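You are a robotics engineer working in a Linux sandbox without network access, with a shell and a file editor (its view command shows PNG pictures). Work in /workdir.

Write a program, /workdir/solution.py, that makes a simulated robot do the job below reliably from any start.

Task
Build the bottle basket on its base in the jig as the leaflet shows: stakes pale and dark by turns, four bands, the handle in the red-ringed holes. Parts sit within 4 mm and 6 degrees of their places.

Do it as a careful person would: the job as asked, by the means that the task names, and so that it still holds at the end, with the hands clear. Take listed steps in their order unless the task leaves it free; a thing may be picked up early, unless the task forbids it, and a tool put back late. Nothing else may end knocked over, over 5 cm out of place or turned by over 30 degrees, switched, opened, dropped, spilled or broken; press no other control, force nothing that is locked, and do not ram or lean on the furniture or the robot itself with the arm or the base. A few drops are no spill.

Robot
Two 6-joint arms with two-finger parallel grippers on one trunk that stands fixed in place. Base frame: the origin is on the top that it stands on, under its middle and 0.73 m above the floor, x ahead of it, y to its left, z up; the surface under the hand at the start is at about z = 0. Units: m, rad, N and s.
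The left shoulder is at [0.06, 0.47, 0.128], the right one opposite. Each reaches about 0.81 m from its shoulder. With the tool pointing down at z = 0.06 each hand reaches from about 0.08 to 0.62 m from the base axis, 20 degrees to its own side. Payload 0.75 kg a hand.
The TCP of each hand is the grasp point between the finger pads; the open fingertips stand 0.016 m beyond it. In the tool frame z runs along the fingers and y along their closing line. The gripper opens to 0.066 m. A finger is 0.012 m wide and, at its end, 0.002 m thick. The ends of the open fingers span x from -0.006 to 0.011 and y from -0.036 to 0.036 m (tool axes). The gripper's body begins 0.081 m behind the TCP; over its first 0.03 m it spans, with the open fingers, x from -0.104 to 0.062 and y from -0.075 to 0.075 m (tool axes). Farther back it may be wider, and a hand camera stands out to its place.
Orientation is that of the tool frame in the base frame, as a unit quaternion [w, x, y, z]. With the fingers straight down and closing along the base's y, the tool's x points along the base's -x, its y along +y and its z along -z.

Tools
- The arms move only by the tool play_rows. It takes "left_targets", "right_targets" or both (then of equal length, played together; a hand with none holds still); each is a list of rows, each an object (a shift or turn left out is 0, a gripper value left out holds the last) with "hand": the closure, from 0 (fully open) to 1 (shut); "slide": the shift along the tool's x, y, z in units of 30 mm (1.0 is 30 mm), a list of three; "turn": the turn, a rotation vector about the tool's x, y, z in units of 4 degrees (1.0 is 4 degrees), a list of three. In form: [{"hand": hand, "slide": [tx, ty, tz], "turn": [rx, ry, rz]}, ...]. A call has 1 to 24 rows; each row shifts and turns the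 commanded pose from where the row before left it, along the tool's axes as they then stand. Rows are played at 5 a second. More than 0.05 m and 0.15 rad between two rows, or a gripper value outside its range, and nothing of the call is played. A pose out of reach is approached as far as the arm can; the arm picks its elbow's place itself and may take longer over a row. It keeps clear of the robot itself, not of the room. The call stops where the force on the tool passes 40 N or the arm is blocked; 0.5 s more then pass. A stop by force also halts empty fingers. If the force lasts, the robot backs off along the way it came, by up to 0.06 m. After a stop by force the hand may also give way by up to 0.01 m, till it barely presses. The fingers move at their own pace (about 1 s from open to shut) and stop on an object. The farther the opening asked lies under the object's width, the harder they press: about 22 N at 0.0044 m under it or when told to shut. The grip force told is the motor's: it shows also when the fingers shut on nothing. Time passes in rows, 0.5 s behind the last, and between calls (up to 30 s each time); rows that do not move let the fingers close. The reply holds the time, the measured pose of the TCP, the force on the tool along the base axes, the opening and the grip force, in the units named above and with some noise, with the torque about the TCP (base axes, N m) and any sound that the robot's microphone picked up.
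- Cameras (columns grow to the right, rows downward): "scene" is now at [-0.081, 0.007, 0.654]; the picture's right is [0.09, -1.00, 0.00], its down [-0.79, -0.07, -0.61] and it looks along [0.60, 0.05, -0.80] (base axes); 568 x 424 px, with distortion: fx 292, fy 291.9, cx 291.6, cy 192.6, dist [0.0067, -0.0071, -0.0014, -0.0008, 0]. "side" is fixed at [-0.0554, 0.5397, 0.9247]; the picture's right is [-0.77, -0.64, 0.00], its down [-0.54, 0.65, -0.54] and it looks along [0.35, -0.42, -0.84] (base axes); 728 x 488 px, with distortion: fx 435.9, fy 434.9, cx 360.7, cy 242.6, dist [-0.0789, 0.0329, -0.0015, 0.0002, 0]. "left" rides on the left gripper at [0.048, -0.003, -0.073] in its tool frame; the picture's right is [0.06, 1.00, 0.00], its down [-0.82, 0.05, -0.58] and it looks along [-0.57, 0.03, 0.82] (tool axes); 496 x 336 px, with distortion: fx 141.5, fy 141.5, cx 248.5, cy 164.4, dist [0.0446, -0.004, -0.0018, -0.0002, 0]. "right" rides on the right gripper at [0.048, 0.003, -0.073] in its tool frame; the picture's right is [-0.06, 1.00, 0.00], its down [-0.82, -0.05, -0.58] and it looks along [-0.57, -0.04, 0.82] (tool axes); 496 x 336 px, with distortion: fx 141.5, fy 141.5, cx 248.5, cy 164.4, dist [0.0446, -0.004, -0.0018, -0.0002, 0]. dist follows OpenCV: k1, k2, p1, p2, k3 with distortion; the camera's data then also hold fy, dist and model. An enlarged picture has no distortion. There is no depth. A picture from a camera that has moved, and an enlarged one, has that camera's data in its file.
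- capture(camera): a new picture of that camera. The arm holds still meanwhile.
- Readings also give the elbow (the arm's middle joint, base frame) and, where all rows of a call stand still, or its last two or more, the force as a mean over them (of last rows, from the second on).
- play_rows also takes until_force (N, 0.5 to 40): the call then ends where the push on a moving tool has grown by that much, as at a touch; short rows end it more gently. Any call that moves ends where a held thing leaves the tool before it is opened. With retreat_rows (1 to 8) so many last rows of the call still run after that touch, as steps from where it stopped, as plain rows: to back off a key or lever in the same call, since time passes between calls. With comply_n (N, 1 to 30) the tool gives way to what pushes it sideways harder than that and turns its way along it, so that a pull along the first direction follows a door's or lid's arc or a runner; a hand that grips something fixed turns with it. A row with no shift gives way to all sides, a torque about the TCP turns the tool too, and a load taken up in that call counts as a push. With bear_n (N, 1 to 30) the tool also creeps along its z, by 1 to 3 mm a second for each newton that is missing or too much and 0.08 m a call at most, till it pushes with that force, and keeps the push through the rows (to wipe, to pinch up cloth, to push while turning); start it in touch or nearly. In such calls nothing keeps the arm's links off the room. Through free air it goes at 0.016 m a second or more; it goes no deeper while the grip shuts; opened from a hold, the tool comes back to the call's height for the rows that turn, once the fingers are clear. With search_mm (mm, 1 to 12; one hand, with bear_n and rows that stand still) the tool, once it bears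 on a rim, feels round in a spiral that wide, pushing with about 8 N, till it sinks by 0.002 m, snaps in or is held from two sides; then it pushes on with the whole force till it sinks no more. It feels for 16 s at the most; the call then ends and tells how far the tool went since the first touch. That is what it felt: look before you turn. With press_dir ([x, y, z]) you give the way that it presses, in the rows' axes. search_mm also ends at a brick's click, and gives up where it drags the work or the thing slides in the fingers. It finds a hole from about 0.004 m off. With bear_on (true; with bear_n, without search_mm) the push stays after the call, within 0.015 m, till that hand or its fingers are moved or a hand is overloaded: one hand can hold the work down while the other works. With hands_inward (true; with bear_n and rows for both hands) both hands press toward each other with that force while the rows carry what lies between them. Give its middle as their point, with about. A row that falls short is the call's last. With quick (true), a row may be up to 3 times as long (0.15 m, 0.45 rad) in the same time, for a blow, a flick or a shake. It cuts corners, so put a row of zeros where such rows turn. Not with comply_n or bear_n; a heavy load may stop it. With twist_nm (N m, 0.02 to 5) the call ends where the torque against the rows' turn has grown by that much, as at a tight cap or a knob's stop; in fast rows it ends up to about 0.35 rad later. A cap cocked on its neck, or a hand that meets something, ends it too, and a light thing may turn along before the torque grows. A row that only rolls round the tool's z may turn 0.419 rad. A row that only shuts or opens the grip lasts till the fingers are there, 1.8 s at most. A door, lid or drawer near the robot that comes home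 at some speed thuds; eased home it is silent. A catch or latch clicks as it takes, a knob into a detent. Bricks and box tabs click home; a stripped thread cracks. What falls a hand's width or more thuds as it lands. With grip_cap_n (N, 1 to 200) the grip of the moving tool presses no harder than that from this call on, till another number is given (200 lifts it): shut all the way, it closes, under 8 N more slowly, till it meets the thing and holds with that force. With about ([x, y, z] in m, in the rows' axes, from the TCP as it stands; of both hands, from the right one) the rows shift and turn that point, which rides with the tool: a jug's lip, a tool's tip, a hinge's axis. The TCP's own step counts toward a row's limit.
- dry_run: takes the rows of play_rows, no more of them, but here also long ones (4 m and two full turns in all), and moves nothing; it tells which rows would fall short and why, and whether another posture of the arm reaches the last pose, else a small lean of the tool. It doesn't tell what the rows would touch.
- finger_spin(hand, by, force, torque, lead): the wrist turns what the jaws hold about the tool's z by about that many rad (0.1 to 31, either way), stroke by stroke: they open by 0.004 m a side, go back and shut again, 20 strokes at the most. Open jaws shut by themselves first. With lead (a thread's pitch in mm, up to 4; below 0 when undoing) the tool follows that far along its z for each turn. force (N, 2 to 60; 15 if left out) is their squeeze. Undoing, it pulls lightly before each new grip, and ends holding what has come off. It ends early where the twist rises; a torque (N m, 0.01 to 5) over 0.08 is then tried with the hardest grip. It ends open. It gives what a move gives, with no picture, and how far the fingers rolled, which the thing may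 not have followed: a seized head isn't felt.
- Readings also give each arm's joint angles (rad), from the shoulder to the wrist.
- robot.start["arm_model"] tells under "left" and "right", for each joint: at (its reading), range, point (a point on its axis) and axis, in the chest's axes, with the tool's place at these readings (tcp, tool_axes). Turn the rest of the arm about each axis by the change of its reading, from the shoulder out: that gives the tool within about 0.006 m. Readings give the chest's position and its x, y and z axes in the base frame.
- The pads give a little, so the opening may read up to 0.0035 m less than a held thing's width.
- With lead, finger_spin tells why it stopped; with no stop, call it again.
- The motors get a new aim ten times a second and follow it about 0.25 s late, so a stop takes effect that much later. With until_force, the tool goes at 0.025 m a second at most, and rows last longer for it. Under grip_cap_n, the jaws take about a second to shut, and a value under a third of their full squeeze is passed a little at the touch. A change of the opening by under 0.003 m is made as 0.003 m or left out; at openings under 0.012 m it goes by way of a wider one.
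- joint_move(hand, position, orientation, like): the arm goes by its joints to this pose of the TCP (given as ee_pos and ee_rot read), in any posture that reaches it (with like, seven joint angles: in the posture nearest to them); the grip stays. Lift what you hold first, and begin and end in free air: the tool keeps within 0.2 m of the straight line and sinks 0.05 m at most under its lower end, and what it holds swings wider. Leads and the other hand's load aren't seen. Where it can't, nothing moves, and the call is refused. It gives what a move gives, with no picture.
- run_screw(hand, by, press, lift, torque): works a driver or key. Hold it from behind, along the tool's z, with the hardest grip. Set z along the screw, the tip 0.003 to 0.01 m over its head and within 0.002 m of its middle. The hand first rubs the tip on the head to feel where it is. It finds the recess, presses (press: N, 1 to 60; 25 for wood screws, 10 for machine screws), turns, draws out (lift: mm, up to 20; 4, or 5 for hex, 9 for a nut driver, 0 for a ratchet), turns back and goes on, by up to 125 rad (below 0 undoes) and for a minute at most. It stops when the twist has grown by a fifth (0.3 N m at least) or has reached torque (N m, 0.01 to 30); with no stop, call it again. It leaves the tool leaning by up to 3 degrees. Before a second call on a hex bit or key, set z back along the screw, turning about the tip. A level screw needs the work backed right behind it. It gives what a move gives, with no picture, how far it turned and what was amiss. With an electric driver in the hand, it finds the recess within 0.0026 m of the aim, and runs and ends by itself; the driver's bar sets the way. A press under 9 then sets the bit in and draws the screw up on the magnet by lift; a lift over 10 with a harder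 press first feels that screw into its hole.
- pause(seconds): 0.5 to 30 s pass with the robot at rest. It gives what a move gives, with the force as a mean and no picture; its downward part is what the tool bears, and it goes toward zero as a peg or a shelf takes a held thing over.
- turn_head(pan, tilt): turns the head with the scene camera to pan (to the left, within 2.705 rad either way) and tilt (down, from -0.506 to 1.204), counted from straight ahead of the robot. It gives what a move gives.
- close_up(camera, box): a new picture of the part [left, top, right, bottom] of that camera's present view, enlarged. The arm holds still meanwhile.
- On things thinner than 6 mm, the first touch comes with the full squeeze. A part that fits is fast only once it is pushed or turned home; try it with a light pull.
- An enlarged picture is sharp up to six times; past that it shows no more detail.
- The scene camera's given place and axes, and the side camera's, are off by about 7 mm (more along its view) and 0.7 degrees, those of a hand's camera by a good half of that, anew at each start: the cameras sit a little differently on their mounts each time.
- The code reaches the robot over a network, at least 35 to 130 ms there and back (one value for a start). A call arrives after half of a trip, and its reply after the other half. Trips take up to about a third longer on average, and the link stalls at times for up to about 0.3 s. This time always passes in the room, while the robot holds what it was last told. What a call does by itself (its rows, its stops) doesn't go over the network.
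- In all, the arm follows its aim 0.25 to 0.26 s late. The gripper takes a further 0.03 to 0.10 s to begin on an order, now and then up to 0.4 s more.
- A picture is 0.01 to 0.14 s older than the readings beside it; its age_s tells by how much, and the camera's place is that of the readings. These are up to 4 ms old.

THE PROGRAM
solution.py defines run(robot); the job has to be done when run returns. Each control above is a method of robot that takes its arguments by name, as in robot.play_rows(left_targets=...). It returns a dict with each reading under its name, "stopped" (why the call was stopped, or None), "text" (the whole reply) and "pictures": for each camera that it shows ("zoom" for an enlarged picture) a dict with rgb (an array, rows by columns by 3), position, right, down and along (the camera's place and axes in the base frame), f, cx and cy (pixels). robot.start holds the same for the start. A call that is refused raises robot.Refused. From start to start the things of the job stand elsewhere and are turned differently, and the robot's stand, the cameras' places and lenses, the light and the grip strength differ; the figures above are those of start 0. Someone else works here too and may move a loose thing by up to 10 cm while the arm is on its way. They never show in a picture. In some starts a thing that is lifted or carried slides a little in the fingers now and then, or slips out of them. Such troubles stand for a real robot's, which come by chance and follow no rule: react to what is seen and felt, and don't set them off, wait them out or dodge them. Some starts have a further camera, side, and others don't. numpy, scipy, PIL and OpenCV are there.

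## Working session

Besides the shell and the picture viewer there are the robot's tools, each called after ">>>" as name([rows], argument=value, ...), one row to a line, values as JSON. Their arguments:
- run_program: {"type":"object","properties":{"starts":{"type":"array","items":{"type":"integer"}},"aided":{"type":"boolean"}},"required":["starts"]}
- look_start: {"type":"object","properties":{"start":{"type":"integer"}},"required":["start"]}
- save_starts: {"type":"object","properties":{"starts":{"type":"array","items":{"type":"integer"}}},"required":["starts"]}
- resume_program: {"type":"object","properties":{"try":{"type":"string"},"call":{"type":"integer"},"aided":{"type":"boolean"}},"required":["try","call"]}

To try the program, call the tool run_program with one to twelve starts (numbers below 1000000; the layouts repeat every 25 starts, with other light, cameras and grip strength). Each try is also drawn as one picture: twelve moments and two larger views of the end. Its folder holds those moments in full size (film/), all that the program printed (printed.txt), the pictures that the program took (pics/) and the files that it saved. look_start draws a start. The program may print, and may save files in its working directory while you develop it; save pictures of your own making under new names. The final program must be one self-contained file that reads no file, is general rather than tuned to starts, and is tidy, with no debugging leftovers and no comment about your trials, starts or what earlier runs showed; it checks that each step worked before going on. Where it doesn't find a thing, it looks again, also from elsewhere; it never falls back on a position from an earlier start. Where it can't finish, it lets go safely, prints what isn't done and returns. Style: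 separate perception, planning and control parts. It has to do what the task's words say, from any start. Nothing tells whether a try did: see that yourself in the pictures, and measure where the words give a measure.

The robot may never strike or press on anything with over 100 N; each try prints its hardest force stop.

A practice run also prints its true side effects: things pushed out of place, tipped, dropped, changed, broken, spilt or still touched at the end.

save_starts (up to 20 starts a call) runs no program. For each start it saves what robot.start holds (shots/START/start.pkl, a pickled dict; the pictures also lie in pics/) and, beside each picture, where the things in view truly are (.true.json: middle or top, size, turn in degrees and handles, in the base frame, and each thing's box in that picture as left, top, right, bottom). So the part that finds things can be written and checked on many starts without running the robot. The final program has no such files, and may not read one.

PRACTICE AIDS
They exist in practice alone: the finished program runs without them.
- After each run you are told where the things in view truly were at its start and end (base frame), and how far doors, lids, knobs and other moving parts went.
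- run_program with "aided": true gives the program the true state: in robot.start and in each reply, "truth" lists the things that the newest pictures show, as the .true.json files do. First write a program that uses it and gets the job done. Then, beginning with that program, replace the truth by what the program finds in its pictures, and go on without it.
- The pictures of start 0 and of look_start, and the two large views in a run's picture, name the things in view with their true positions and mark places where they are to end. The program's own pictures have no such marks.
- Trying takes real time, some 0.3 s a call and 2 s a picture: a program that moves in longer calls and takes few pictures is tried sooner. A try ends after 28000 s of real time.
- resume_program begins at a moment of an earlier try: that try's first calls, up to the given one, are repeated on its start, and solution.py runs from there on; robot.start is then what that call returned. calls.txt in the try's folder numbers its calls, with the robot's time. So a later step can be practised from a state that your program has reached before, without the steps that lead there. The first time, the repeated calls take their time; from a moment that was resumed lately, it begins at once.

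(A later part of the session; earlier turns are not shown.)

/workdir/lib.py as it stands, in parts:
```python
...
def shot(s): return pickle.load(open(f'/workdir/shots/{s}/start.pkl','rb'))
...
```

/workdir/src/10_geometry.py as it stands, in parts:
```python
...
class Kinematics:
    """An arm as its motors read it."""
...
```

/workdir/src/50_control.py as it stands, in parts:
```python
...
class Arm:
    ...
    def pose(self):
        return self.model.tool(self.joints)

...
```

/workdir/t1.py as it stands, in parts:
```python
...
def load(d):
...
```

```bash
cd /workdir && cat src/60_job.py | sed -n 1,360p
```

```text
# ======================================================================================
# The job
# ======================================================================================

def search_offsets(step):
    """Level offsets to try after misses: none at first, then ever wider round about."""
    return [np.zeros(3)] * 3 + [step * np.sqrt(1 + k / 3) * heading(2.4 * k) for k in range(10)]


class Workshop:
    """The robot, what it knows of the table, and the moves that all steps share."""

    def __init__(self, robot):
        self.link = Link(robot)
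        self.arms = [Arm(self.link, side) for side in ("left", "right")]
        self.head = Head(self.link)
        self.scene = Scene([arm.reach.shoulder for arm in self.arms])
        self.middle = np.array([0.35, 0.04, 0.04])      # where the head looks to see the work

    def arms_near(self, point):
        return sorted(self.arms, key=lambda arm: np.linalg.norm(arm.reach.shoulder - point))

    def travel(self, arm, target):
        """Takes an arm to a pose, with the other one out of its way."""
        for other in self.arms:
            if other is not arm:
                self.park(other)
        arm.travel(target, self.scene.pillars())

    def lift_clear(self, arm):
        lowest = apply(arm.pose, arm.shape)[:, 2].min()
        if lowest < STAKE_TOP + 0.01:
            arm.rise(STAKE_TOP + 0.02 - lowest)

    def park(self, arm):
        target = parking_pose(arm.reach)
        if np.linalg.norm(arm.pose[:3, 3] - target[:3, 3]) > 0.05:
            self.lift_clear(arm)
            arm.travel(target, self.scene.pillars())

    def clear_view(self):
        for arm in self.arms:
            self.park(arm)

    def put_back(self, arm):
        """Returns what a hand holds to where it was taken."""
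        load = arm.load
        tool = arm.placing(load.origin)
        edge = shifted(tool, load.depth * UP)
        feet = apply(load.held, load.outline[load.outline[:, 2] < load.outline[:, 2].min() + 0.001])
        self.lift_clear(arm)
        self.travel(arm, shifted(edge, 0.02 * UP))
        if load.depth:
            any(arm.pass_edge(shifted(edge, offset), feet) for offset in search_offsets(0.001))
        arm.descend(tool, (0.008, 0.002), free=False)
        arm.grip(0.02)
        if load.returned is not None:
            load.returned()

    def free_hands(self):
        for arm in self.arms:
            if arm.load is not None:
                self.put_back(arm)
        self.clear_view()

    def give_up(self):
        """Lets go of what the hands hold without dropping it, and takes them away."""
        with suppress(Trouble):
            self.free_hands()
        for arm in self.arms:
            with suppress(Trouble):
                if arm.load is not None:
                    arm.feel_down()
                    arm.grip(0.02)
                self.park(arm)

    def persist(self, tries, step, *arguments):
        """Runs a step. After a trouble it frees the hands and runs it again, so many times at most."""
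        for _ in range(tries - 1):
            try:
                return step(*arguments)
            except Trouble as trouble:
                print(f"Trying again, because {trouble}.")
                note("TROUBLE", ncall(), trouble)  # dev
                self.free_hands()
        return step(*arguments)

    def measure_load(self, arm, measure, spots, points):
        """Measures the load at one tool pose after another, till two results agree at its points.

        What was known before counts as a first result.
        """
        results = [arm.load.held]
        for spot in spots:
            arm.move(spot)
            seen = measure(arm)
            if seen is not None:
                held = inverse(arm.pose) @ seen
                if any(np.abs(apply(held, points) - apply(old, points)).max() < 0.0016 for old in results):
                    arm.load.held = held
                    return
                results.append(held)
            note("AGAIN", end=" ")  # dev
        raise Trouble(f"the {arm.load.name} is not seen clearly in the fingers")

    def head_views(self):
        """The head's view of the table's middle, then views turned to either side."""
        for aside in (0.0, 0.3, -0.3):
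            self.head.face(self.middle + (-0.2 * abs(aside), aside, 0))
            yield self.head.survey()

    def look_from_head(self, points, margin):
        """An enlarged picture from the direction in which the head camera was levelled."""
        self.head.face(self.middle)
        return self.head.look(points, margin)

    def look_at_basket(self):
        self.clear_view()
        outline = self.scene.base.outline
        return self.look_from_head(np.vstack([outline, at_height(outline, STAKE_TOP)]), 0.012)

    def find_base(self):
        for view in self.head_views():
            for guess in base_candidates(view):
                found = find_base(self.head.look(Base(guess, 0.0).outline), guess)
                if found:
                    self.scene.base, placed = found
                    self.head.correction = inverse(placed.given) @ placed.frame
                    self.middle = self.head.target
                    return
        raise Trouble("the base was not found")

    def find_holder(self, shade):
        """The feet of the rods that stand in a rack or in the handle's block."""
        for view in self.head_views():
            feet, _ = find_uprights(view, shade, self.scene.base.centre, 0.42, 0.003)
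            near = self.head.look(np.vstack([circle(feet.mean(0) + z * UP, 0.09) for z in (0, 0.15)]))
            feet, score = find_uprights(near, shade, feet.mean(0), 0.05, 0.001)
            note(shade, mm(feet.mean(0) - self.scene.base.centre), score)  # dev
            if score > 0.9:
                return feet
        raise Trouble(f"the {shade} rods were not found")

    def survey(self):
        scene = self.scene
        self.clear_view()
        self.find_base()
        scene.table = table_corners(self.head.survey())
        for arm in self.arms:
            arm.reach.keep_within(scene.table)
        note(scene.base, scene.table)  # dev
        for shade in STAKE_HOLES:
            scene.racks[shade] = self.find_holder(shade)
            scene.racked[shade] = set(range(len(scene.racks[shade])))
        scene.block = self.find_holder("handle")
        scene.handle = standing_handle(*scene.block)

    def sight_holes(self, arm, view, search=False):
        """Refines the arm's model by the empty holes in its view. Returns the corrected view."""
        base = self.scene.base
        if search:
            ring, _ = match_hole_ring(view, base.centre, base.angle + np.radians(np.arange(-10, 11, 2.5)))
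            marks, seen = locate_holes(view, base.holes, ring, 0.005)
            if len(marks) >= 6:
                view = arm.model.learn(arm.joints, view, marks, seen, keep=False)
        empty = base.holes[[k for k in range(HOLE_COUNT) if k not in self.scene.stakes]]
        marks, seen = locate_holes(view, empty, empty, 0.004)
        if len(marks) == 0:
            return view
        note("(%d %.1f)" % (len(marks), 1e3 * np.linalg.norm((seen - marks).mean(0))), end=" ")  # dev
        arm.sightings += len(marks)
        return arm.model.learn(arm.joints, view, marks, seen)

    def calibrate(self, arm):
        base = self.scene.base
        basket = pillar(base.centre, BASE_RADIUS, STAKE_TOP)
        for view in SURVEY_VIEWS:
            target = viewing_pose(arm.reach, base.centre, view, [basket, *self.scene.pillars()])
            if target is not None:
                self.travel(arm, target)
                self.sight_holes(arm, arm.look(base.outline), search=arm.sightings < 36)
        note("\n", arm.side, mm(arm.model.values))  # dev
        if arm.sightings < 50:
            raise Trouble(f"the {arm.side} hand's camera did not find the holes")

    def nudge(self, point, direction):
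        """Pushes whatever stands out beyond a point back to it, with the pad of one finger."""
        for arm in self.arms_near(point):
            tool = plan_nudge(arm.reach, point, direction, self.scene.stake_pillars())
            if tool is None:
                continue
            lift = STAKE_TOP + 0.025 - point[2]
            arm.grip(FULL_OPENING)
            self.travel(arm, shifted(tool, lift * UP))
            arm.descend(tool, np.linspace(lift, 0, 7)[1:])
            pad = apply(arm.pose, (0, 0, FINGER_END - 0.003))
            note("nudge", arm.side, mm(pad - point - 0.021 * direction), end=" ")  # dev
            arm.grip(2 * (pad - point) @ direction)
            arm.grip(FULL_OPENING)
            arm.rise(lift, 0.012)
            return
        note("NONUDGE", end=" ")  # dev


class StakeWork:
    """Takes stakes from their racks and stands them in the base."""

    OUTLINE = shaft(0.0, STAKE_LENGTH)[::3]
    PIVOT = -0.022 * UP         # a stake that is pressed turns about the fingertips

    def __init__(self, shop):
        self.shop, self.scene = shop, shop.scene
        self.attempts = Counter()       # by shade and place in the rack

    def set_all(self, shade):
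        arm = self.shop.arms_near(self.scene.racks[shade].mean(0))[0]
        holes = self.scene.base.holes
        order = sorted(STAKE_HOLES[shade], key=lambda k: -np.linalg.norm(holes[k] - arm.reach.shoulder))
        for _ in range(3):
            for index in order:
                if index not in self.scene.stakes:
                    self.shop.persist(3, self.set_one, arm, shade, index)
                    checkpoint()  # dev
            self.check()
            if self.scene.stakes >= set(order):
                return
        raise Trouble(f"not all {shade} stakes stand")

    def set_one(self, arm, shade, index):
        note("\n%d" % ncall(), shade, index, end=" ")  # dev
        hole = self.scene.base.holes[index]
        self.take_racked(arm, shade, hole)
        self.insert(arm, hole)
        self.scene.stakes.add(index)

    def take_racked(self, arm, shade, hole):
        """Draws the nearest stake out of its rack."""
        scene, feet = self.scene, self.scene.racks[shade]
        if not scene.racked[shade]:
            self.recount(shade)
        slot = min(scene.racked[shade],
                   key=lambda k: (self.attempts[shade, k], np.linalg.norm(feet[k] - arm.reach.shoulder)))
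        self.attempts[shade, slot] += 1
        top = at_height(feet[slot], RACK_FLOOR + STAKE_LENGTH)
        others = [p for p in scene.pillars() if p != pillar(top, STAKE_RADIUS, top[2])]
        plan = plan_stake(arm.reach, top, hole, others)
        if plan is None:
            raise Trouble("a stake or its hole is out of reach")
        hold, frame = plan
        arm.grip(0.020)
        for aside in (0.0, 0.012, -0.012):
            self.shop.travel(arm, shifted(frame @ hold, 0.036 * UP + aside * frame[:3, 1]))
            view = arm.look(apply(frame, [(0, 0.015, 0.02), (0, -0.015, 0.02), (0, 0, -0.09)]))
            seen = find_racked_stake(view, frame)
            note("racked", mm((inverse(frame) @ seen.frame)[:3, 3]), seen.scores, seen.misfit, end=" ")  # dev
            load = Load(f"{shade} stake", self.OUTLINE, 2 * STAKE_RADIUS, pose(seen.frame[:3, 3], frame[:3, :3]),
                        RACK_TOP - RACK_FLOOR, partial(scene.racked[shade].add, slot))
            if seen.shows() and arm.pinch(load, hold):
                break
        else:
            raise Trouble(f"a {shade} stake could not be gripped")
        scene.racked[shade].remove(slot)
        feet += 0.5 * level(load.origin[:3, 3] - top)       # each stake tells where its rack stands
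        arm.move(shifted(arm.pose, 0.03 * UP), 0.008)
        arm.move(carrying_pose(arm.reach, frame, load.held, STAKE_TOP + 0.014))

    def recount(self, shade):
        """Looks again which places of a rack hold a stake."""
        tops = at_height(self.scene.racks[shade], RACK_FLOOR + STAKE_LENGTH)
        self.shop.clear_view()
        view = self.shop.look_from_head(np.vstack([tops, level(tops)]), 0.02)
        self.scene.racked[shade].update(k for k, top in enumerate(tops) if find_racked_stake(view, pose(top)).shows())
        if not self.scene.racked[shade]:
            raise Trouble(f"no {shade} stake is left in the rack")

    def look_at_held(self, arm):
        return arm.look(apply(arm.carried, [(0, 0, 0.012), (-0.025, 0, -0.14), (0.02, 0, -0.126)]))

    def measure_held(self, arm):
        """The held stake's frame, as the hand's camera shows it over the base, or None."""
        view = self.shop.sight_holes(arm, self.look_at_held(arm))
        features = [End(TOP, UP, (0.008, 0.002)), Rod(shaft(0.07, 0.11), (0.004, 0.006)),
                    End(TIP, -UP, (0.016, 0.0006))]
        seen = measure_part(arm.carried, (0.001, 0.001, 0.004, 0.02, 0.05, 0.001), [(view, features, 1)], self.PIVOT)
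        note("held", mm(apply(inverse(arm.carried) @ seen.frame, [TOP, TIP]) - [TOP, TIP]), seen.scores, seen.misfit, end=" ")  # dev
        return seen.frame if seen.shows() else None

    def has_entered(self, arm):
        """Whether the tip is down in the hole, rather than the stake pushed up through the fingers."""
        seen = measure_part(arm.carried, (1e-4, 1e-4, 0.01, 1e-4, 1e-4, 1e-4),
                            [(self.look_at_held(arm), [End(TOP, UP, (0.009, 0.001))], 1)])
        note("slid", mm((inverse(arm.carried) @ seen.frame)[2, 3]), seen.scores, end=" ")  # dev
        return max(apply(frame, TIP)[2] for frame in (seen.frame, arm.carried)) < BASE_TOP - 0.004

    def insert(self, arm, hole):
        """Carries a stake into the ring, measures it there, and lets it down into its hole."""
        scene, load, gripped = self.scene, arm.load, arm.load.held
        stance = stance_at_hole(arm.reach, hole, inverse(load.held), scene.pillars()) \
            or stance_at_hole(arm.reach, hole, inverse(load.held), scene.pillars(), spare=False)
        if stance is None:
            raise Trouble("a hole is out of reach")
        axes = stance[1][:3, :3]
        middle = pose(scene.base.centre, axes)
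        self.shop.travel(arm, carrying_pose(arm.reach, middle, load.held, STAKE_TOP + 0.019))
        for offset in search_offsets(0.0009):
            spots = (carrying_pose(arm.reach, middle, load.held, z) for z in (0.05, 0.075, 0.045, 0.062, 0.055))
            self.shop.measure_load(arm, self.measure_held, spots, [TOP, TIP])
            arm.recentre(-0.010 * UP)
            target = arm.placing(pose(at_height(hole + offset @ axes.T, BASE_TOP) - TIP, axes))
            if arm.pass_edge(target, apply(load.held, TIP)) and self.has_entered(arm):
                arm.grip(0.014)
                arm.move(shifted(arm.pose, 0.03 * UP), 0.01)
                return
            if apply(inverse(gripped) @ load.held, TIP)[0] < -0.002:        # a push from within turns it back
                arm.descend(shifted(target, -0.007 * axes[:, 0]), (-0.0045,), free=False)
            note("back", mm((apply(arm.carried, TIP) - at_height(hole, BASE_TOP)) @ axes), "MISS\n    ", end="")  # dev
            arm.move(shifted(arm.pose, 0.025 * UP), 0.01)
        raise Trouble("a stake does not go into its hole")

    def find_tops(self, view):
        """The tops of the stakes that show in the head's view of the base, by hole."""
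        base = self.scene.base
        wood = np.median(view.colours(circle(base.centre + (0.015, 0, 0), 0.02)[None])[0], axis=0)
        tops = {}
        for shade, indices in STAKE_HOLES.items():
            for index in self.scene.stakes.intersection(indices):
                top, score = find_stake_top(view, base.holes[index], shade, wood)
                if score > CLEAR:
                    tops[index] = top
                else:  # dev
                    note("UNSEEN", index, score)  # dev
        note("\ntops", *["%d%s" % (k, mm((t - base.holes[k])[:2])) for k, t in tops.items() if np.linalg.norm((t - base.holes[k])[:2]) > 0.002])  # dev
        return tops

    def check(self):
        """Marks those holes as empty that are seen to be so. The hands look too, if a top is missing."""
        scene, view = self.scene, self.shop.look_at_basket()

        def empty(view, indices):
            return {k for k in indices if locate_hole(view, scene.base.holes[k], 0.003) is not None}

        scene.stakes -= empty(view, scene.stakes)
        doubtful = scene.stakes - set(self.find_tops(view))
        for arm, wanted in itertools.product(self.shop.arms, SURVEY_VIEWS[1:3]):
            target = viewing_pose(arm.reach, scene.base.centre, wanted, scene.pillars())
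            if doubtful & scene.stakes and target is not None:
                self.shop.travel(arm, target)
                scene.stakes -= empty(arm.look(scene.base.outline), doubtful)

    def gather(self):
        """Tips those stakes inward whose tops would stand in a band's way."""
        centre = self.scene.base.centre
        for _ in range(3):
            outward = [level(top - centre) for top in self.find_tops(self.shop.look_at_basket()).values()]
            outward = [unit(v) for v in outward if np.linalg.norm(v) > HOLE_CIRCLE + 0.0018]
            if not outward:
                return
            for direction in outward:
```

```bash
cd /workdir && cat src/60_job.py | sed -n 360,650p
```

```text
            for direction in outward:
                point = centre + (HOLE_CIRCLE + STAKE_RADIUS - 0.0015) * direction
                self.shop.nudge(at_height(point, STAKE_TOP - 0.012), -direction)


class BandWork:
    """Lays the bands round the stakes."""

    OUTLINE = np.vstack([band_wall(24, 0.0), band_wall(24, BAND_HEIGHT)])
    SEEN = 0.4                  # the least score of a band that is believed

    def __init__(self, shop, stakes):
        self.shop, self.scene, self.stakes = shop, shop.scene, stakes

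    def set_next(self):
        colour = BAND_ORDER[self.scene.layers]
        note("\n%d" % ncall(), colour, end=" ")  # dev
        self.stakes.gather()
        arm, plan = self.choose(self.find(colour))
        self.take(arm, plan, colour)
        self.slip_over(arm, plan)
        arm.move(arm.placing(plan.place), 0.006)
        note("let go", mm(arm.carried[:3, 3] - self.scene.base.centre), end=" ")  # dev
        arm.grip(0.009)
        arm.rise(STAKE_TOP + 0.01 - plan.place[2, 3], 0.012)
        self.centre_top_band()
        self.scene.layers += 1

    def find(self, colour):
        """The frame of a band of this colour on the table. Notes where the others lie."""
        scene = self.scene
        self.shop.clear_view()
        for view in self.shop.head_views():
            scene.loose_bands = []
            for middle, score in band_candidates(view, scene.base.centre - (0.1, 0, 0)):
                if score < 0.6 or np.linalg.norm(middle - scene.base.centre) < JIG_RADIUS:
                    continue
                near = self.shop.head.look(circle(middle, 0.095))
                frame, score = fit_band([near], pose(middle), TOP, (0.004, 0.004, 0.0005, 0.003, 0.003, 0.001))
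                if score > self.SEEN:
                    scene.loose_bands.append((band_colour(near, frame), level(frame[:3, 3])))
            note([(c, mm(m[:2])) for c, m in scene.loose_bands], end=" ")  # dev
            for k in np.argsort([-middle[1] for _, middle in scene.loose_bands]):
                if scene.loose_bands[k][0] == colour:
                    return pose(scene.loose_bands.pop(k)[1])
        raise Trouble(f"no {colour} band was found")

    def choose(self, lying):
        for arm in self.shop.arms_near(lying[:3, 3]):
            plan = plan_band(arm.reach, self.scene, lying)
            if plan is not None:
                return arm, plan
        raise Trouble("a band is out of reach")

    def take(self, arm, plan, colour):
        """Lifts a band by its wall."""
        frame = plan.pick
        self.shop.travel(arm, shifted(frame @ plan.hold, 0.09 * UP))
        arm.grip(0.03)
        view = arm.look(apply(frame, circle(TOP, 0.09)))
        seen, score = fit_band([view], frame, TOP, (0.008, 0.008, 0.002, 0.01, 0.01, 0.001),
                               apply(arm.pose, arm.shape))
        note(arm.side, "lying", mm(seen[:3, 3] - frame[:3, 3]), score, end=" ")  # dev
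        if score < self.SEEN:
            raise Trouble(f"the {colour} band is no longer where it lay")
        frame = shifted(frame, level(seen[:3, 3] - frame[:3, 3]))
        if not arm.pinch(Load(f"{colour} band", self.OUTLINE, BAND_WALL, frame), plan.hold):
            raise Trouble(f"the {colour} band was not gripped")
        arm.rise(0.03, 0.01)
        arm.rise(STAKE_TOP, 0.03)

    def measure_held(self, plan, arm):
        """The held band's frame, as the head's camera shows it and the hand's refines it, or None."""
        rim = apply(arm.carried, circle(BAND_HEIGHT / 2 * UP, 0.085))
        near, far = arm.look(rim), self.shop.look_from_head(rim, 0.01)
        gripper = apply(arm.pose, gripper_surface(BAND_WALL))
        rough, score = fit_band([far], arm.carried, plan.pinch, (0.002, 0.001, 0.002, 0.05, 0.04, 0.06), gripper)
        seen, fine = fit_band([near], rough, plan.pinch, (0.0015, 0.001, 0.0015, 0.01, 0.01, 0.015), gripper)
        note("held", mm(rough[:3, 3] - arm.carried[:3, 3]), np.degrees(turn_vector(inverse(arm.carried) @ rough)), score, mm(seen[:3, 3] - rough[:3, 3]), np.degrees(turn_vector(inverse(rough) @ seen)), fine, end=" ")  # dev
        if score < self.SEEN:
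            return None
        return seen if fine > self.SEEN else rough

    def slip_over(self, arm, plan):
        """Brings the band's lower rim down past the tops of all stakes."""
        entry = pose(at_height(plan.place[:3, 3], STAKE_TOP), plan.place[:3, :3])
        self.shop.travel(arm, arm.placing(shifted(entry, 0.028 * UP)))
        offset = np.zeros(3)
        for _ in range(5):
            spots = (arm.placing(shifted(entry, by * UP)) for by in (0.028, 0.022, 0.034, 0.025, 0.031))
            self.shop.measure_load(arm, partial(self.measure_held, plan), spots, self.OUTLINE)
            target = arm.placing(shifted(entry, offset))
            arm.line_up(shifted(target, 0.007 * UP), arm.load.held[:3, 3], 0.001)
            arm.descend(target, (0.002, -0.003, -0.008, -0.014), free=False)
            seen = self.measure_held(plan, arm)
            seen = arm.carried if seen is None else seen
            if apply(seen, band_wall(24, 0.0))[:, 2].max() < STAKE_TOP - 0.005:
                return
            note("CAUGHT\n    ", end="")  # dev
            offset = 0.5 * offset - 0.002 * unit(level(seen[:3, 2] - arm.carried[:3, 2]) + 1e-9)
            arm.load.held = inverse(arm.pose) @ seen
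            arm.rise(0.04, 0.01)
        raise Trouble("a band does not pass the stakes")

    def centre_top_band(self):
        """Checks that the newest band lies on the stack and pushes it to the middle."""
        seat = at_height(self.scene.base.centre, BASE_TOP + self.scene.layers * BAND_HEIGHT)
        for left in reversed(range(4)):
            seen, score = fit_band([self.shop.look_at_basket()], pose(seat), TOP,
                                   (0.004, 0.004, 0.0003, 0.003, 0.003, 0.001))
            offset = level(seen[:3, 3] - seat)
            note("\n    seated", mm(offset), score, truth_near(self.shop.link, "band", seat), end=" ")  # dev
            if score < self.SEEN or np.linalg.norm(offset) > 0.011:
                raise Trouble("a band has not come down on the stack")
            if np.linalg.norm(offset) < 0.002 or self.scene.layers == 0 or not left:
                return
            self.shop.nudge(seat + BAND_OUTSIDE * unit(offset) + (BAND_HEIGHT - 0.005) * UP, -unit(offset))


class HandleWork:
    """Stands the handle in the red-ringed holes."""

    OUTLINE = np.vstack([shaft(0, LEG_LENGTH)[::3], shaft(0, LEG_LENGTH, HANDLE_SPAN)[::3], arch(0, 180, 15)])
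    FAR_ARCH = [Rod(arch(110, 175), (0.008, 0.008)), Rod(arch(60, 110), (0.005, 0.005))]

    def __init__(self, shop):
        self.shop, self.scene = shop, shop.scene

    def set(self):
        note("\n%d" % ncall(), "handle", end=" ")  # dev
        arm, standing, hold, seat = self.choose()
        self.take(arm, standing, hold)
        self.insert(arm, seat)
        arm.grip(0.02)
        arm.move(arm.pose @ pose((0, 0, -0.045)), 0.01)
        self.scene.handle = seat

    def choose(self):
        """An arm, the handle's frame in its block, the hold on it, and its frame in the basket."""
        for arm in self.shop.arms_near(self.scene.block.mean(0)):
            near, far = sorted(self.scene.block, key=lambda foot: np.linalg.norm(foot - arm.reach.shoulder))
            for standing in (standing_handle(near, far), standing_handle(far, near)):
                plan = plan_handle(arm.reach, self.scene, standing)
                if plan is not None:
                    return (arm, standing, *plan)
        raise Trouble("the handle is out of reach")

    def take(self, arm, frame, hold):
        """Draws the handle out of its block."""
        arm.grip(FULL_OPENING)
        self.shop.travel(arm, shifted(frame @ hold @ pose((0, 0, -0.07)), 0.03 * UP))
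        view = arm.look(apply(frame, 1.15 * self.OUTLINE))
        features = [Rod(shaft(0, 0.09), (0.015, 0.015)), Rod(shaft(0, 0.09, HANDLE_SPAN), (0.012, 0.012)),
                    Rod(arch(10, 70), (0.008, 0.008)), Rod(arch(70, 130), (0.005, 0.005))]
        seen = measure_part(frame, (0.008, 0.008, 0.001, 0.02, 0.005, 0.06), [(view, features, 1)])
        note("standing", mm(seen.frame[:3, 3] - frame[:3, 3]), seen.scores, seen.misfit, end=" ")  # dev
        if not seen.shows(slice(3)):
            raise Trouble("the handle is not seen in its block")
        frame = pose(seen.frame[:3, 3], turn(bearing(seen.frame[:3, 0]) * UP))
        arm.grip(0.03)
        load = Load("handle", self.OUTLINE, 2 * STAKE_RADIUS, frame, BLOCK_TOP - RACK_FLOOR,
                    partial(setattr, self.scene, "handle", frame))
        if not arm.pinch(load, hold):
            raise Trouble("the handle was not gripped")
        self.scene.handle = None
        arm.rise(0.04, 0.008)
        arm.rise(0.1)
        self.measure_at(arm, arm.carried)

    def measure_at(self, arm, frame):
        spots = [arm.placing(shifted(frame, by * UP)) for by in (0, 0.012, 0.004, 0.016, 0.008)]
        self.shop.measure_load(arm, self.measure_held, spots, HANDLE_TIPS)

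    def look_at_held(self, arm):
        return self.shop.look_from_head(apply(arm.carried, self.OUTLINE), 0.03)

    def measure_held(self, arm):
        """The held handle's frame, as the head's and the hand's camera show it, or None."""
        far = self.look_at_held(arm)
        near = arm.look(apply(arm.carried, [(-0.02, 0, 0), (0.136, 0, -0.06), *circle(HANDLE_TIPS[0], 0.025),
                                            *circle(HANDLE_TIPS[1], 0.02)]))
        by_hand = [Rod(shaft(0.022, 0.123), (0.003, 0.005)), Rod(shaft(0.08, 0.123, HANDLE_SPAN), (0.007, 0.007)),
                   End(HANDLE_TIPS[1], -UP, (0.008, 0.0006))]
        by_head = [*self.FAR_ARCH, Rod(shaft(0, 0.1, HANDLE_SPAN), (0.006, 0.006))]
        doubt = 3 + 40 * np.linalg.norm(level(arm.carried[:3, 3] - self.scene.base.centre))   # of the head's view
        looks = [(near, by_hand, 1), (far, by_head, doubt), (near, [End(HANDLE_TIPS[0], -UP, (0.005, 0.0006))], 1)]
        guess = search_held_handle([far, near], arm.carried, arm.pose[:3, 1])
        seen = measure_part(guess, (0.0015, 0.0015, 0.002, 0.03, 0.04, 0.03), looks)
        note("held", mm(apply(inverse(arm.carried) @ seen.frame, [TOP, *HANDLE_TIPS]) - [TOP, *HANDLE_TIPS]), seen.scores, seen.misfit, end=" ")  # dev
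        return seen.frame if seen.shows(slice(4)) else None

    def insert(self, arm, seat):
        """Lets the legs down inside the bands and into their holes."""
        ledges = BASE_TOP + BAND_HEIGHT * np.arange(len(BAND_ORDER), -1, -1)
        above = shifted(seat, (STAKE_LENGTH + 0.012) * UP)
        self.shop.travel(arm, arm.placing(above))
        for offset in search_offsets(0.001):
            self.measure_at(arm, above)
            if all(self.pass_ledge(arm, shifted(seat, offset), z) for z in ledges):
                arm.descend(arm.placing(seat), (0.004, 0.001))
                return
            note("MISS\n    ", end="")  # dev
            arm.move(arm.placing(above), 0.008)
        raise Trouble("the handle does not go into its holes")

    def pass_ledge(self, arm, seat, z):
        """Takes the tips down past a band's upper rim or the base's top. Tells whether both got by."""
        note("\n    ledge", end=" ")  # dev
        target = arm.placing(shifted(seat, (z - HOLE_FLOOR) * UP))
        tips = apply(arm.load.held, HANDLE_TIPS)
        if not any(arm.pass_edge(target, tips, 0.0011 if z == BASE_TOP else 0.0015) for _ in range(2)):
            return False
        seen = measure_part(arm.carried, (0.001, 0.001, 0.004, 0.003, 0.04, 0.003),
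                            [(self.look_at_held(arm), self.FAR_ARCH, 5)])
        note("seen", mm(apply(seen.frame, HANDLE_TIPS)[:, 2] - z), seen.scores, end=" ")  # dev
        return seen.shows() and apply(seen.frame, HANDLE_TIPS)[:, 2].max() < z - 0.003

    def straighten(self):
        """Checks that the handle stands in its holes, and sets it upright if it leans."""
        seat = self.scene.handle
        features = [Rod(arch(65, 115), (0.012, 0.012)), Rod(arch(15, 65), (0.005, 0.003)),
                    Rod(arch(115, 165), (0.003, 0.005))]
        balance = 0.0               # how far aside the fingers must stand for it to fall to neither side
        for tolerance in np.linspace(0.0038, 0.007, 14):
            self.shop.clear_view()
            view = self.shop.look_from_head(apply(seat, self.OUTLINE), 0.025)
            seen = measure_part(seat, (0.001, 0.008, 0.001, 0.05, 0.003, 0.003), [(view, features, 3)])
            note("\ncheck", mm(apply(inverse(seat) @ seen.frame, [TOP, CROWN]) - [TOP, CROWN]), seen.scores, seen.misfit)  # dev
            if not seen.shows():
                raise Trouble("the handle is not seen in the basket")
            lean = apply(inverse(seat) @ seen.frame, CROWN) - CROWN
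            if np.linalg.norm(lean) < tolerance:
                note("top band", mm(fit_band([self.shop.look_at_basket()], pose(at_height(self.scene.base.centre, BASE_TOP + 3 * BAND_HEIGHT)), TOP, (0.004, 0.004, 0.0003, 0.003, 0.003, 0.001))[0][:2, 3] - self.scene.base.centre[:2]))  # dev
                return
            back = -0.0008 * np.sign(lean[1])
            balance = np.clip(balance + back, -0.004, 0.004)
            self.centre_crown(shifted(seat, (balance + back) * seat[:3, 1]))
        raise Trouble("the handle keeps leaning")

    def centre_crown(self, seat):
        """Closes the fingers loosely on either side of the handle's top."""
        for arm in self.shop.arms_near(apply(seat, CROWN)):
            tool = plan_crown_hold(arm.reach, seat)
            if tool is not None:
                note("crown", arm.side)  # dev
                arm.grip(0.045)
                self.shop.travel(arm, shifted(tool, 0.04 * UP))
                arm.line_up(tool, TOP, 0.0006)
                arm.grip(0.0095)
                self.shop.link.call("pause", seconds=1.5)
                arm.grip(0.03)
                arm.rise(0.04)
                return


class Job:
    """The leaflet's steps, in their order."""

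    def __init__(self, robot):
        self.shop = shop = Workshop(robot)
        stakes = StakeWork(shop)
        bands, handle = BandWork(shop, stakes), HandleWork(shop)
        self.steps = [("finding the parts", shop.survey)]
        self.steps += [(f"checking the {arm.side} arm", partial(shop.calibrate, arm)) for arm in shop.arms]
        self.steps += [(f"{shade} stakes", partial(stakes.set_all, shade)) for shade in STAKE_HOLES]
        self.steps += [(f"{colour} band", partial(shop.persist, 3, bands.set_next)) for colour in BAND_ORDER]
        self.steps += [("handle", partial(shop.persist, 3, handle.set)),
                       ("checking the handle", partial(shop.persist, 2, handle.straighten))]

    def build(self):
        while self.steps:
            self.steps[0][1]()
            self.steps.pop(0)
            checkpoint()  # dev


def run(robot):
    job = Job(robot)
    restore(job)  # dev
    try:
        job.build()
        print("The basket is built.")
    except Trouble as trouble:
        job.shop.give_up()
        print(f"Stopped because {trouble}. Not done: {', '.join(name for name, _ in job.steps)}.")
```

```bash
cd /workdir && cat src/50_control.py; cat lib.py; ls shots | head -40
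```

```text
# ======================================================================================
# Control
# ======================================================================================

class Trouble(Exception):
    """A step of the job could not be done."""


class Link:
    """The robot and its newest readings."""

    def __init__(self, robot):
        self.robot = robot
        self.readings = robot.start

    def call(self, tool, **arguments):
        try:
            reply = getattr(self.robot, tool)(**arguments)
        except self.robot.Refused as refusal:
            raise Trouble(f"{tool} was refused ({refusal})") from refusal
        if "left_ee_pos" in reply:
            self.readings = reply
        return reply

    def capture(self, camera):
        return View(self.call("capture", camera=camera)["pictures"][camera])

    def close_up(self, camera, box):
        return View(self.call("close_up", camera=camera, box=box)["pictures"]["zoom"])


@dataclass
class Load:
    """A part in the fingers."""
    name: str
    outline: np.ndarray         # points of it, in its own frame
    width: float                # where it is pinched
    origin: np.ndarray          # its frame where it was taken
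    depth: float = 0.0          # how deep it stood in a holder there
    returned: Callable = None   # notes that it is back there
    held: np.ndarray = None     # its frame in the tool frame


class Arm:
    """Moves one arm to true poses, making up for its joints' friction and sag."""

    LAG = np.array([0.002, 0.009, 0.005, 0.002, 0.002, 0.005])      # behind the aim, after a move
    LEARNING = np.array([0.7, 0.5, 0.5, 0.25, 0.3, 0.25])           # share of an error that is made up for
    SWING = 0.0007              # outward, of a load on its way down, as the wrist moves ahead of the elbow

    def __init__(self, link, side):
        self.link, self.side = link, side
        start = link.readings
        chest = pose(start["chest position"], np.array(start["chest axes"]).T)
        self.kinematics = Kinematics(start["arm_model"][side], chest)
        self.lens = View(start["pictures"][side])
        self.model = ArmModel(self.kinematics, inverse(self.read_pose()) @ self.lens.given)
        self.reach = Reach(self.model)
        self.joints = self.read_joints()
        self.aim = self.joints.copy()
        self.sag = np.array([0.0, 0.004, 0.0, 0.0, 0.003, 0.0])
        self.trend = np.zeros(6)
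        self.sightings = 0                      # how many holes its model has learnt from
        self.load = None

    def reading(self, name):
        return self.link.readings[f"{self.side}_{name}"]

    def read_pose(self):
        w, x, y, z = self.reading("ee_rot")
        return pose(self.reading("ee_pos"), Rotation.from_quat([x, y, z, w]).as_matrix())

    def read_joints(self):
        """The joint readings, sharpened by the finer reading of the tool's position."""
        joints = np.array(self.reading("joint angles"))[Kinematics.JOINTS]
        jacobian, tool = self.kinematics.jacobian(joints)
        read = self.read_pose()
        error = np.r_[read[:3, 3] - tool[:3, 3], turn_vector(read[:3, :3] @ tool[:3, :3].T)]
        weight = np.r_[[7.0] * 3, [0.7] * 3]
        rows = weight[:, None] * jacobian
        return joints + np.linalg.solve(rows.T @ rows + np.eye(6), rows.T @ (weight * error))

    @property
    def pose(self):
        return self.model.tool(self.joints)

    @property
    def opening(self):
        return self.reading("opening")

    @property
    def shape(self):
        """Points of the gripper and its load, in the tool frame."""
        hand = gripper_surface(self.opening)
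        return hand if self.load is None else np.vstack([hand, apply(self.load.held, self.load.outline)])

    @property
    def carried(self):
        """The frame of its load."""
        return self.pose @ self.load.held

    def placing(self, frame):
        """The tool pose that has the load at this frame."""
        return frame @ inverse(self.load.held)

    def play(self, aims):
        """Plays rows through these joint aims. Returns why the robot stopped, if it did."""
        frames = [self.kinematics.forward(aim) for aim in [self.aim, *aims]]
        rows = []
        for before, after in zip(frames, frames[1:]):
            step = inverse(before) @ after
            pieces = int(max(np.linalg.norm(step[:3, 3]) / 0.048, np.linalg.norm(turn_vector(step)) / 0.145)) + 1
            for piece in range(pieces):
                step = inverse(blend(before, after, piece / pieces)) @ blend(before, after, (piece + 1) / pieces)
                rows.append({"slide": (step[:3, 3] / 0.03).tolist(),
                             "turn": (np.degrees(turn_vector(step)) / 4).tolist()})
        for first in range(0, len(rows), 24):
            reply = self.link.call("play_rows", **{f"{self.side}_targets": rows[first:first + 24]})
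            self.joints = self.read_joints()
            if reply["stopped"]:
                note("STOPPED", ncall(), reply["stopped"])  # dev
                self.aim = self.joints.copy()
                self.check_load()
                return reply["stopped"]
            if "out of reach" in reply["text"]:
                self.aim_here()
                return "out of reach"
        self.aim = np.array(aims[-1])
        self.check_load()
        return None

    def aim_here(self):
        """Sets the commanded pose to the present one."""
        self.aim = self.joints.copy()
        self.link.call("joint_move", hand=self.side, position=self.reading("ee_pos"),
                       orientation=self.reading("ee_rot"), like=self.reading("joint angles"))
        self.joints = self.read_joints()

    def drive(self, postures, learning=0.25):
        """Goes through these postures in free air and learns from where the joints come to rest."""
        aims, before = [], self.joints
        for posture in postures:
            self.trend = np.clip(self.trend + (posture - before) / (0.7 * self.LAG + 0.002), -1, 1)
            aims.append(posture - self.sag + self.trend * self.LAG)
            before = posture
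        stopped = self.play(aims)
        if stopped:
            raise Trouble(f"the {self.side} arm was stopped: {stopped}")
        self.sag = np.clip(self.sag + learning * (self.joints - postures[-1]), -0.03, 0.03)

    def travel(self, target, pillars):
        """Goes to a pose by a route that keeps the hand and its load clear of the pillars."""
        goal = None if target is None else self.reach.posture(target)
        if goal is None:
            raise Trouble(f"a place is beyond the {self.side} arm's reach")
        route = self.reach.route(self.joints, goal, self.shape, pillars)
        if route is None:
            raise Trouble(f"the {self.side} arm's way is blocked")
        self.drive(route)

    def rise(self, by, step=0.02):
        """Goes up as straight as the arm's reach allows."""
        if self.reach.reaches(self.pose, (by,)):
            self.move(shifted(self.pose, by * UP), step)
        else:
            self.drive(self.reach.between(self.joints, self.reach.raised(self.joints, by), step))

    def move(self, target, step=0.02):
        """Goes to a pose in a straight line."""
        if target is None:
            raise Trouble(f"a place is beyond the {self.side} arm's reach")
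        self.drive(self.line_to(target, step))

    def line_to(self, target, step):
        start, postures = self.pose, [self.joints]
        change = inverse(start) @ target
        count = int(max(np.linalg.norm(change[:3, 3]), np.linalg.norm(turn_vector(change)) / 4) / step) + 1
        for k in range(count):
            postures.append(self.model.joints_for(blend(start, target, (k + 1) / count), postures[-1]))
            if postures[-1] is None:
                raise Trouble(f"a way leaves the {self.side} arm's reach")
        return postures[1:]

    def descend(self, target, heights, free=True):
        """Steps down to these heights over a pose. On such stairs the joints slide evenly.

        Where something may be in the way, the errors are not made up for, so that the push stays light.
        """
        for height in heights:
            self.drive(self.line_to(shifted(target, height * UP), 0.003), self.LEARNING if free else 0.0)

    def line_up(self, target, points, tolerance, tries=10):
        """Comes down to a pose, again and again till these points of the tool are over their places."""
        for attempt in range(tries):
            self.move(shifted(target, 0.016 * UP))
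            self.descend(target, (0.012, 0.008, 0.004, 0.0))
            aside = level(apply(self.pose, points) - apply(target, points))
            if np.linalg.norm(aside, axis=-1).max() < tolerance * (1 + attempt / tries):
                return

    def pass_edge(self, target, points, tolerance=0.001):
        """Takes points of the load down past an edge, with which they are level at the target pose.

        Tells whether the hand could go on.
        """
        outward = heading(self.reach.facing(target[:3, 3]))
        aim = shifted(target, -self.SWING * outward)
        self.line_up(shifted(aim, 0.005 * UP), points, tolerance)
        note("lu", ncall(), mm(((apply(self.pose, points) - apply(target, points)) @ self.carried[:3, :3])), end=" ")  # dev
        for height, least in ((-0.0045, -0.0035), (-0.009, 0.002), (-0.013, 0.004)):
            self.descend(aim, (height,), free=False)
            note(mm(((apply(self.pose, points) - apply(target, points)) @ self.carried[:3, :3])), end=" ")  # dev
            reached = apply(self.pose, points) - apply(target, points)
            depth = (-reached @ UP - 2 * np.maximum(reached @ outward, 0)).min()    # a blocked hand veers outward
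            if not least < depth < 0.006:
                break
        return depth > 0.004

    def feel_down(self):
        """Lowers the hand till it meets something."""
        rows = [{"slide": (self.read_pose()[:3, :3].T @ -UP / 3).tolist()}] * 24
        self.link.call("play_rows", until_force=8, **{f"{self.side}_targets": rows})
        self.joints = self.read_joints()
        self.aim_here()

    def grip(self, opening):
        self.load = None
        rows = [{"hand": float(np.clip(1 - opening / FULL_OPENING, 0, 1))}]
        self.link.call("play_rows", **{f"{self.side}_targets": rows})
        self.joints = self.read_joints()

    def holds(self, width):
        """Whether the shut fingers stand as they do on a thing this thick. Their pads give a little."""
        return max(width - 0.0028, 0.0007) < self.opening < width + 0.0025

    def pinch(self, load, hold):
        """Comes down on a part and grips it. If it is not felt, opens and goes up again."""
        tool, opening = load.origin @ hold, self.opening
        self.move(shifted(tool, 0.03 * UP))
        self.descend(tool, (0.022, 0.015, 0.009, 0.004, 0.0))
        self.grip(0.0)
        note("op", self.opening * 1e3, end=" ")  # dev
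        if not self.holds(load.width):
            self.grip(opening)
            self.rise(0.036)
            return False
        self.load, load.held = load, inverse(self.pose) @ load.origin
        load.held[1, 3] -= apply(load.held, hold[:3, 3])[1]         # the fingers centre it
        return True

    def recentre(self, pinched):
        """Learns where the middle of the fingers' gap is from this point of the measured load."""
        aside = 0.5 * apply(self.load.held, pinched) * (0, 1, 0)
        self.model.middle += aside
        self.load.held = pose(-aside) @ self.load.held

    def check_load(self):
        if self.load is not None and not self.holds(self.load.width):
            name, self.load = self.load.name, None
            raise Trouble(f"the {name} has slipped from the fingers")

    def look(self, points, margin=0.0):
        """An enlarged picture of these points from the hand's camera, once the arm has settled."""
        self.link.call("pause", seconds=0.5)
        self.joints = self.read_joints()
        frame = self.pose @ self.model.seat()
        return self.link.close_up(self.side, self.lens.placed(frame).box_around(points, margin)).placed(frame)


class Head:
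    """The head camera, with the correction of its mounting error."""

    def __init__(self, link):
        self.link = link
        self.correction = np.eye(4)
        self.lens = View(link.readings["pictures"]["scene"])
        self.target = None

    def corrected(self, view):
        return view.placed(view.given @ self.correction)

    def survey(self):
        self.lens = self.link.capture("scene")
        return self.corrected(self.lens)

    def look(self, points, margin=0.0):
        return self.corrected(self.link.close_up("scene", self.corrected(self.lens).box_around(points, margin)))

    def face(self, point):
        if np.array_equal(point, self.target):
            return
        ahead = point - self.lens.eye
        tilt = np.arctan2(-ahead[2], np.linalg.norm(ahead[:2]))
        self.link.call("turn_head", pan=bearing(ahead), tilt=float(np.clip(tilt, 0.0, 1.2)))
        self.target = point
        self.survey()
import glob,pickle,json,time,sys,types,cv2,numpy as np
_src=''.join(open(f).read() for f in sorted(glob.glob('/workdir/src/[1-5]*.py')))
exec(compile(_src,'src','exec'))
np.set_printoptions(precision=4,suppress=True,linewidth=160)
def mm(v): return '[' + ' '.join('%.1f' % (a * 1e3) for a in np.ravel(v)) + ']'
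def shot(s): return pickle.load(open(f'/workdir/shots/{s}/start.pkl','rb'))
def sheet(ims,cols,out='/workdir/v/a.png',w=None):
    if w: ims=[cv2.resize(i,(w,int(i.shape[0]*w/i.shape[1])),interpolation=cv2.INTER_AREA) for i in ims]
    H=max(i.shape[0] for i in ims);W=max(i.shape[1] for i in ims); M=np.zeros((H*((len(ims)+cols-1)//cols),W*cols,3),np.uint8)
    for k,i in enumerate(ims): M[k//cols*H:k//cols*H+i.shape[0],k%cols*W:k%cols*W+i.shape[1]]=i
    cv2.imwrite(out,M[...,::-1])
def dots(im,view,pts,c,r=1):
    for u in view.project(pts).reshape(-1,2):
        if np.abs(u).max()<5000: cv2.circle(im,(int(u[0]*8+.5),int(u[1]*8+.5)),int(r*8),c,-1,cv2.LINE_AA,3)
    return im
def label(im,t): cv2.putText(im,t,(3,14),0,0.5,(255,0,255),1); return im
def load_run(d):
    """Returns the log, with pictures attached."""
    start,log=pickle.load(open(d+'/rec.pkl','rb'))
    files=sorted(glob.glob(d+'/pics/*.png'),key=lambda f:(int(f.split('/')[-1].split('_')[0]),f))
    slots=[(i,c) for i,(n,a,r) in enumerate(log) for c in sorted(r.get('pictures',{}))]
    for (i,c),f in zip(slots,files[len(files)-len(slots):]): log[i][2]['pictures'][c]['rgb']=cv2.imread(f)[:,:,::-1].copy(); log[i][2]['pictures'][c]['file']=f
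    return start,log
def arm_from(st,side):
    class L: readings=st['start']
    a=Arm(L,side); a.model.values,a.model.weight=st['arms'][side][:2]; return a
def hand_view(arm,log,i):
    j=i
    while 'left_ee_pos' not in log[j][2]: j-=1
    arm.link.readings=log[j][2]; arm.joints=arm.read_joints(); v=View(log[i][2]['pictures']['zoom'])
    arm.joints=arm.kinematics.solve(v.given@inverse(arm.model.camera_seat),arm.joints); return v.placed(arm.pose@arm.model.seat())
0
1
10
11
12
13
14
15
16
17
18
19
2
3
4
5
6
7
8
9
```

>>> save_starts(starts=[22,47,72])

```text
shots/22: start.pkl, pics/000_scene.true.json, pics/000_right.true.json, pics/000_left.true.json, pics/000_side.true.json
shots/47: start.pkl, pics/000_scene.true.json, pics/000_right.true.json, pics/000_left.true.json, pics/000_side.true.json
shots/72: start.pkl, pics/000_scene.true.json, pics/000_right.true.json, pics/000_left.true.json, pics/000_side.true.json
```

```bash
cd /workdir && cat d.sh; cat nt.sh; ls *.py | head -80; ls runs | tail -30; ls runs/039_start22 runs/039_start22/pics | head -30
```

```text
# sh d.sh [run call]
cat src/[1-6]*.py dev_rec.py > solution.py
if [ -n "$1" ]; then echo "RESUME = ('$1', $2)" >> solution.py; else echo "RESUME = None" >> solution.py; fi
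python3 -m pyflakes solution.py 2>/dev/null | head; python3 -c "import ast;ast.parse(open('solution.py').read())"
# sh nt.sh run from count width
sed -E -e 's/racked \[[^]]*\] \[[^]]*\] [0-9.]* op [0-9.]* //' -e 's/\([0-9]+ [0-9.]+\) //g' -e 's/held \[[-0-9.]+ [-0-9.]+ [-0-9.]+ ([-0-9.]+ [-0-9.]+ [-0-9.]+)\] \[[-0-9.]+ [-0-9.]+ [-0-9.]+\] [0-9.]+ /h[\1] /g' -e 's/AGAIN //g' -e 's/ \[0\.[0-9]+\]//' runs/$1/notes.txt | grep -A${3:-30} -m1 "$2" | cut -c1-${4:-230}
dev_rec.py
e1.py
e6.py
ed.py
exp.py
j1.py
j2.py
j3.py
kin.py
lib.py
lint.py
mont.py
ov.py
pk.py
q1.py
q10.py
q11.py
q12.py
q13.py
q14.py
q15.py
q16.py
q17.py
q18.py
q19.py
q2.py
q20.py
q21.py
q22.py
q23.py
q24.py
q25.py
q26.py
q27.py
q28.py
q29.py
q3.py
q30.py
q31.py
q32.py
q33.py
q4.py
q40.py
q41.py
q42.py
q43.py
q44.py
q45.py
q46.py
q47.py
q48.py
q5.py
q6.py
q7.py
q8.py
q9.py
replay.py
solution.py
t1.py
t10.py
t11.py
t12.py
t13.py
t14.py
t15.py
t16.py
t17.py
t18.py
t19.py
t2.py
t20.py
t3.py
t4.py
t5.py
t6.py
t7.py
t8.py
t9.py
xlib.py
xservo.py
036_start54
036_start55
036_start56
036_start57
036_start58
037_start3
038_start51
038_start59
038_start60
038_start61
038_start62
038_start63
038_start64
038_start65
038_start66
038_start67
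038_start68
038_start69
039_start20
039_start21
039_start22
039_start23
039_start24
039_start75
039_start77
039_start78
039_start80
039_start82
039_start83
039_start85
runs/039_start22:
calls.txt
film
film.png
pics
printed.txt
solution.py

runs/039_start22/pics:
000_left.json
000_left.png
000_right.json
000_right.png
000_scene.json
000_scene.png
000_side.json
000_side.png
004_scene.json
004_scene.png
005_scene.json
005_scene.png
006_zoom.json
006_zoom.png
007_scene.json
007_scene.png
008_scene.json
008_scene.png
009_zoom.json
009_zoom.png
010_scene.json
```

```bash
cd /workdir && cat dev_rec.py; cat > q50.py <<'E'
from lib import *
for s in list(range(20))+[22,47,72]:
    st=shot(s)
    chest=pose(st["chest position"], np.array(st["chest axes"]).T)
    out=[]
    for side in ('left','right'):
        k=Kinematics(st['arm_model'][side],chest); out.append(k.shoulder)
    tr=json.load(open(f'shots/{s}/pics/000_scene.true.json'))
    if s==0: print(str(tr)[:600])
    things=tr if isinstance(tr,list) else tr.get('things',tr)
    pale=np.array([t['middle'] for t in things if 'pale' in t['name']])
    print(s,out,pale.mean(0) if len(pale) else None,len(pale))
E
python3 q50.py
```

```text
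# ---- development only ----
import pickle as _pickle, traceback as _tb, copy as _copy
np.set_printoptions(precision=4, suppress=True, linewidth=160)
class _Recorder:
    def __init__(s, robot):
        s._r = robot; s.start = robot.start; s.Refused = robot.Refused; s.log = []
    def __getattr__(s, name):
        def call(**k):
            try: r = getattr(s._r, name)(**k)
            except s.Refused as e:
                s.log.append((name, k, {'refused': str(e)})); raise
            c = dict(r); c['pictures'] = {n: {a: b for a, b in p.items() if a != 'rgb'} for n, p in r.get('pictures', {}).items()}
            s.log.append((name, k, c)); return r
        return call
_run = run
_REC = [None]; _JOB = [None]; _STATES = {}; _BASE = [0]
def _load():
    st = _pickle.load(open('/workdir/runs/%s/states.pkl' % RESUME[0], 'rb')); return st['start'], st['states'][RESUME[1]]
def run(robot):
    replaying = getattr(robot, 'replaying', 0) is True
    rec = _REC[0] = robot if replaying else _Recorder(robot)
    real = rec.start
    if RESUME: rec.start = _load()[0]; _BASE[0] = RESUME[1]
    try: _run(rec)
    finally:
        if not replaying:
            _pickle.dump((real, rec.log), open('rec.pkl', 'wb')); _pickle.dump(dict(start=rec.start, states=_STATES), open('states.pkl', 'wb'))
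            print('\n' + ' '.join('%s=%d' % kv for kv in _COUNT.items()), 'calls', ncall())
def checkpoint():
    job = _JOB[0]; shop = job.shop; sc = dict(vars(shop.scene)); sc['base'] = (sc['base'].centre, sc['base'].angle)
    _STATES[ncall()] = _copy.deepcopy(dict(scene=sc, corr=shop.head.correction, lens=dict(shop.head.lens.picture, rgb=np.zeros((shop.head.lens.height, shop.head.lens.width, 0))), left=len(job.steps), middle=shop.middle, target=shop.head.target,
        arms=[(a.model.values, a.model.weight, a.aim, a.sag, a.sightings, a.model.middle) for a in shop.arms]))
def restore(job):
    _JOB[0] = job
    if not RESUME: return
    st = _load()[1]; shop = job.shop; shop.link.call('pause', seconds=0.5)
    vars(shop.scene).update(st['scene']); shop.scene.base = Base(*st['scene']['base']); shop.head.correction = st['corr']; shop.head.lens = View(st['lens']); del job.steps[:len(job.steps) - st['left']]
    shop.middle = st.get('middle', shop.middle); shop.head.target = st.get('target', shop.middle)
    for a in shop.arms: a.reach.keep_within(shop.scene.table)
    for a, v in zip(shop.arms, st['arms']): a.model.values, a.model.weight, a.aim, a.sag, a.sightings, a.model.middle = (*v, np.zeros(3))[:6]; a.joints = a.read_joints()
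def mm(v): return '[' + ' '.join('%.1f' % (a * 1e3) for a in np.ravel(v)) + ']'
def ncall(): return _BASE[0] + len(_REC[0].log)
_COUNT = {}; _NOTES = []
def note(*a, end='\n'):
    def f(x):
        if isinstance(x, (float, np.floating)): return '%.2f' % x
        if isinstance(x, np.ndarray): return '[' + ' '.join('%.2f' % v for v in x.ravel()) + ']'
        return str(x)
    t = ' '.join(map(f, a)); _NOTES.append(t + end)
    for w in ('MISS', 'TROUBLE', 'CAUGHT', 'nudge', 'UNSEEN', 'crown', 'STOPPED', 'AGAIN'):
        if w in t: _COUNT[w] = _COUNT.get(w, 0) + 1
    if getattr(_REC[0], 'replaying', 0) is True: print(t, end=end)
    else: open('notes.txt', 'a').write(t + end)
def truth_near(link, name, near):
    t = [t for t in link.readings.get('truth', []) if name in t['name']]
    if not t: return None
    t = min(t, key=lambda t: np.linalg.norm(np.array(t['centre']) - near)); return t['centre'], t['tilt']
{'time_s': 0.0, 'things': [{'name': 'pale stake', 'centre': [0.4, 0.311, 0.069], 'size': [0.007, 0.007, 0.126], 'yaw': -90.0, 'tilt': 0, 'foot_top_z': [0.006, 0.132], 'box': [183, 156, 197, 185]}, {'name': 'pale stake', 'centre': [0.44, 0.311, 0.069], 'size': [0.007, 0.007, 0.126], 'yaw': -90.0, 'tilt': 0, 'foot_top_z': [0.006, 0.132], 'box': [188, 144, 201, 175]}, {'name': 'pale stake', 'centre': [0.4, 0.277, 0.069], 'size': [0.007, 0.007, 0.126], 'yaw': -90.0, 'tilt': 0, 'foot_top_z': [0.006, 0.132], 'box': [197, 157, 209, 186]}, {'name': 'pale stake', 'centre': [0.44, 0.277, 0.069], 'size':Traceback (most recent call last):
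  File "/workdir/q50.py", line 11, in <module>
    pale=np.array([t['middle'] for t in things if 'pale' in t['name']])
                   ~^^^^^^^^^^
KeyError: 'middle'
```

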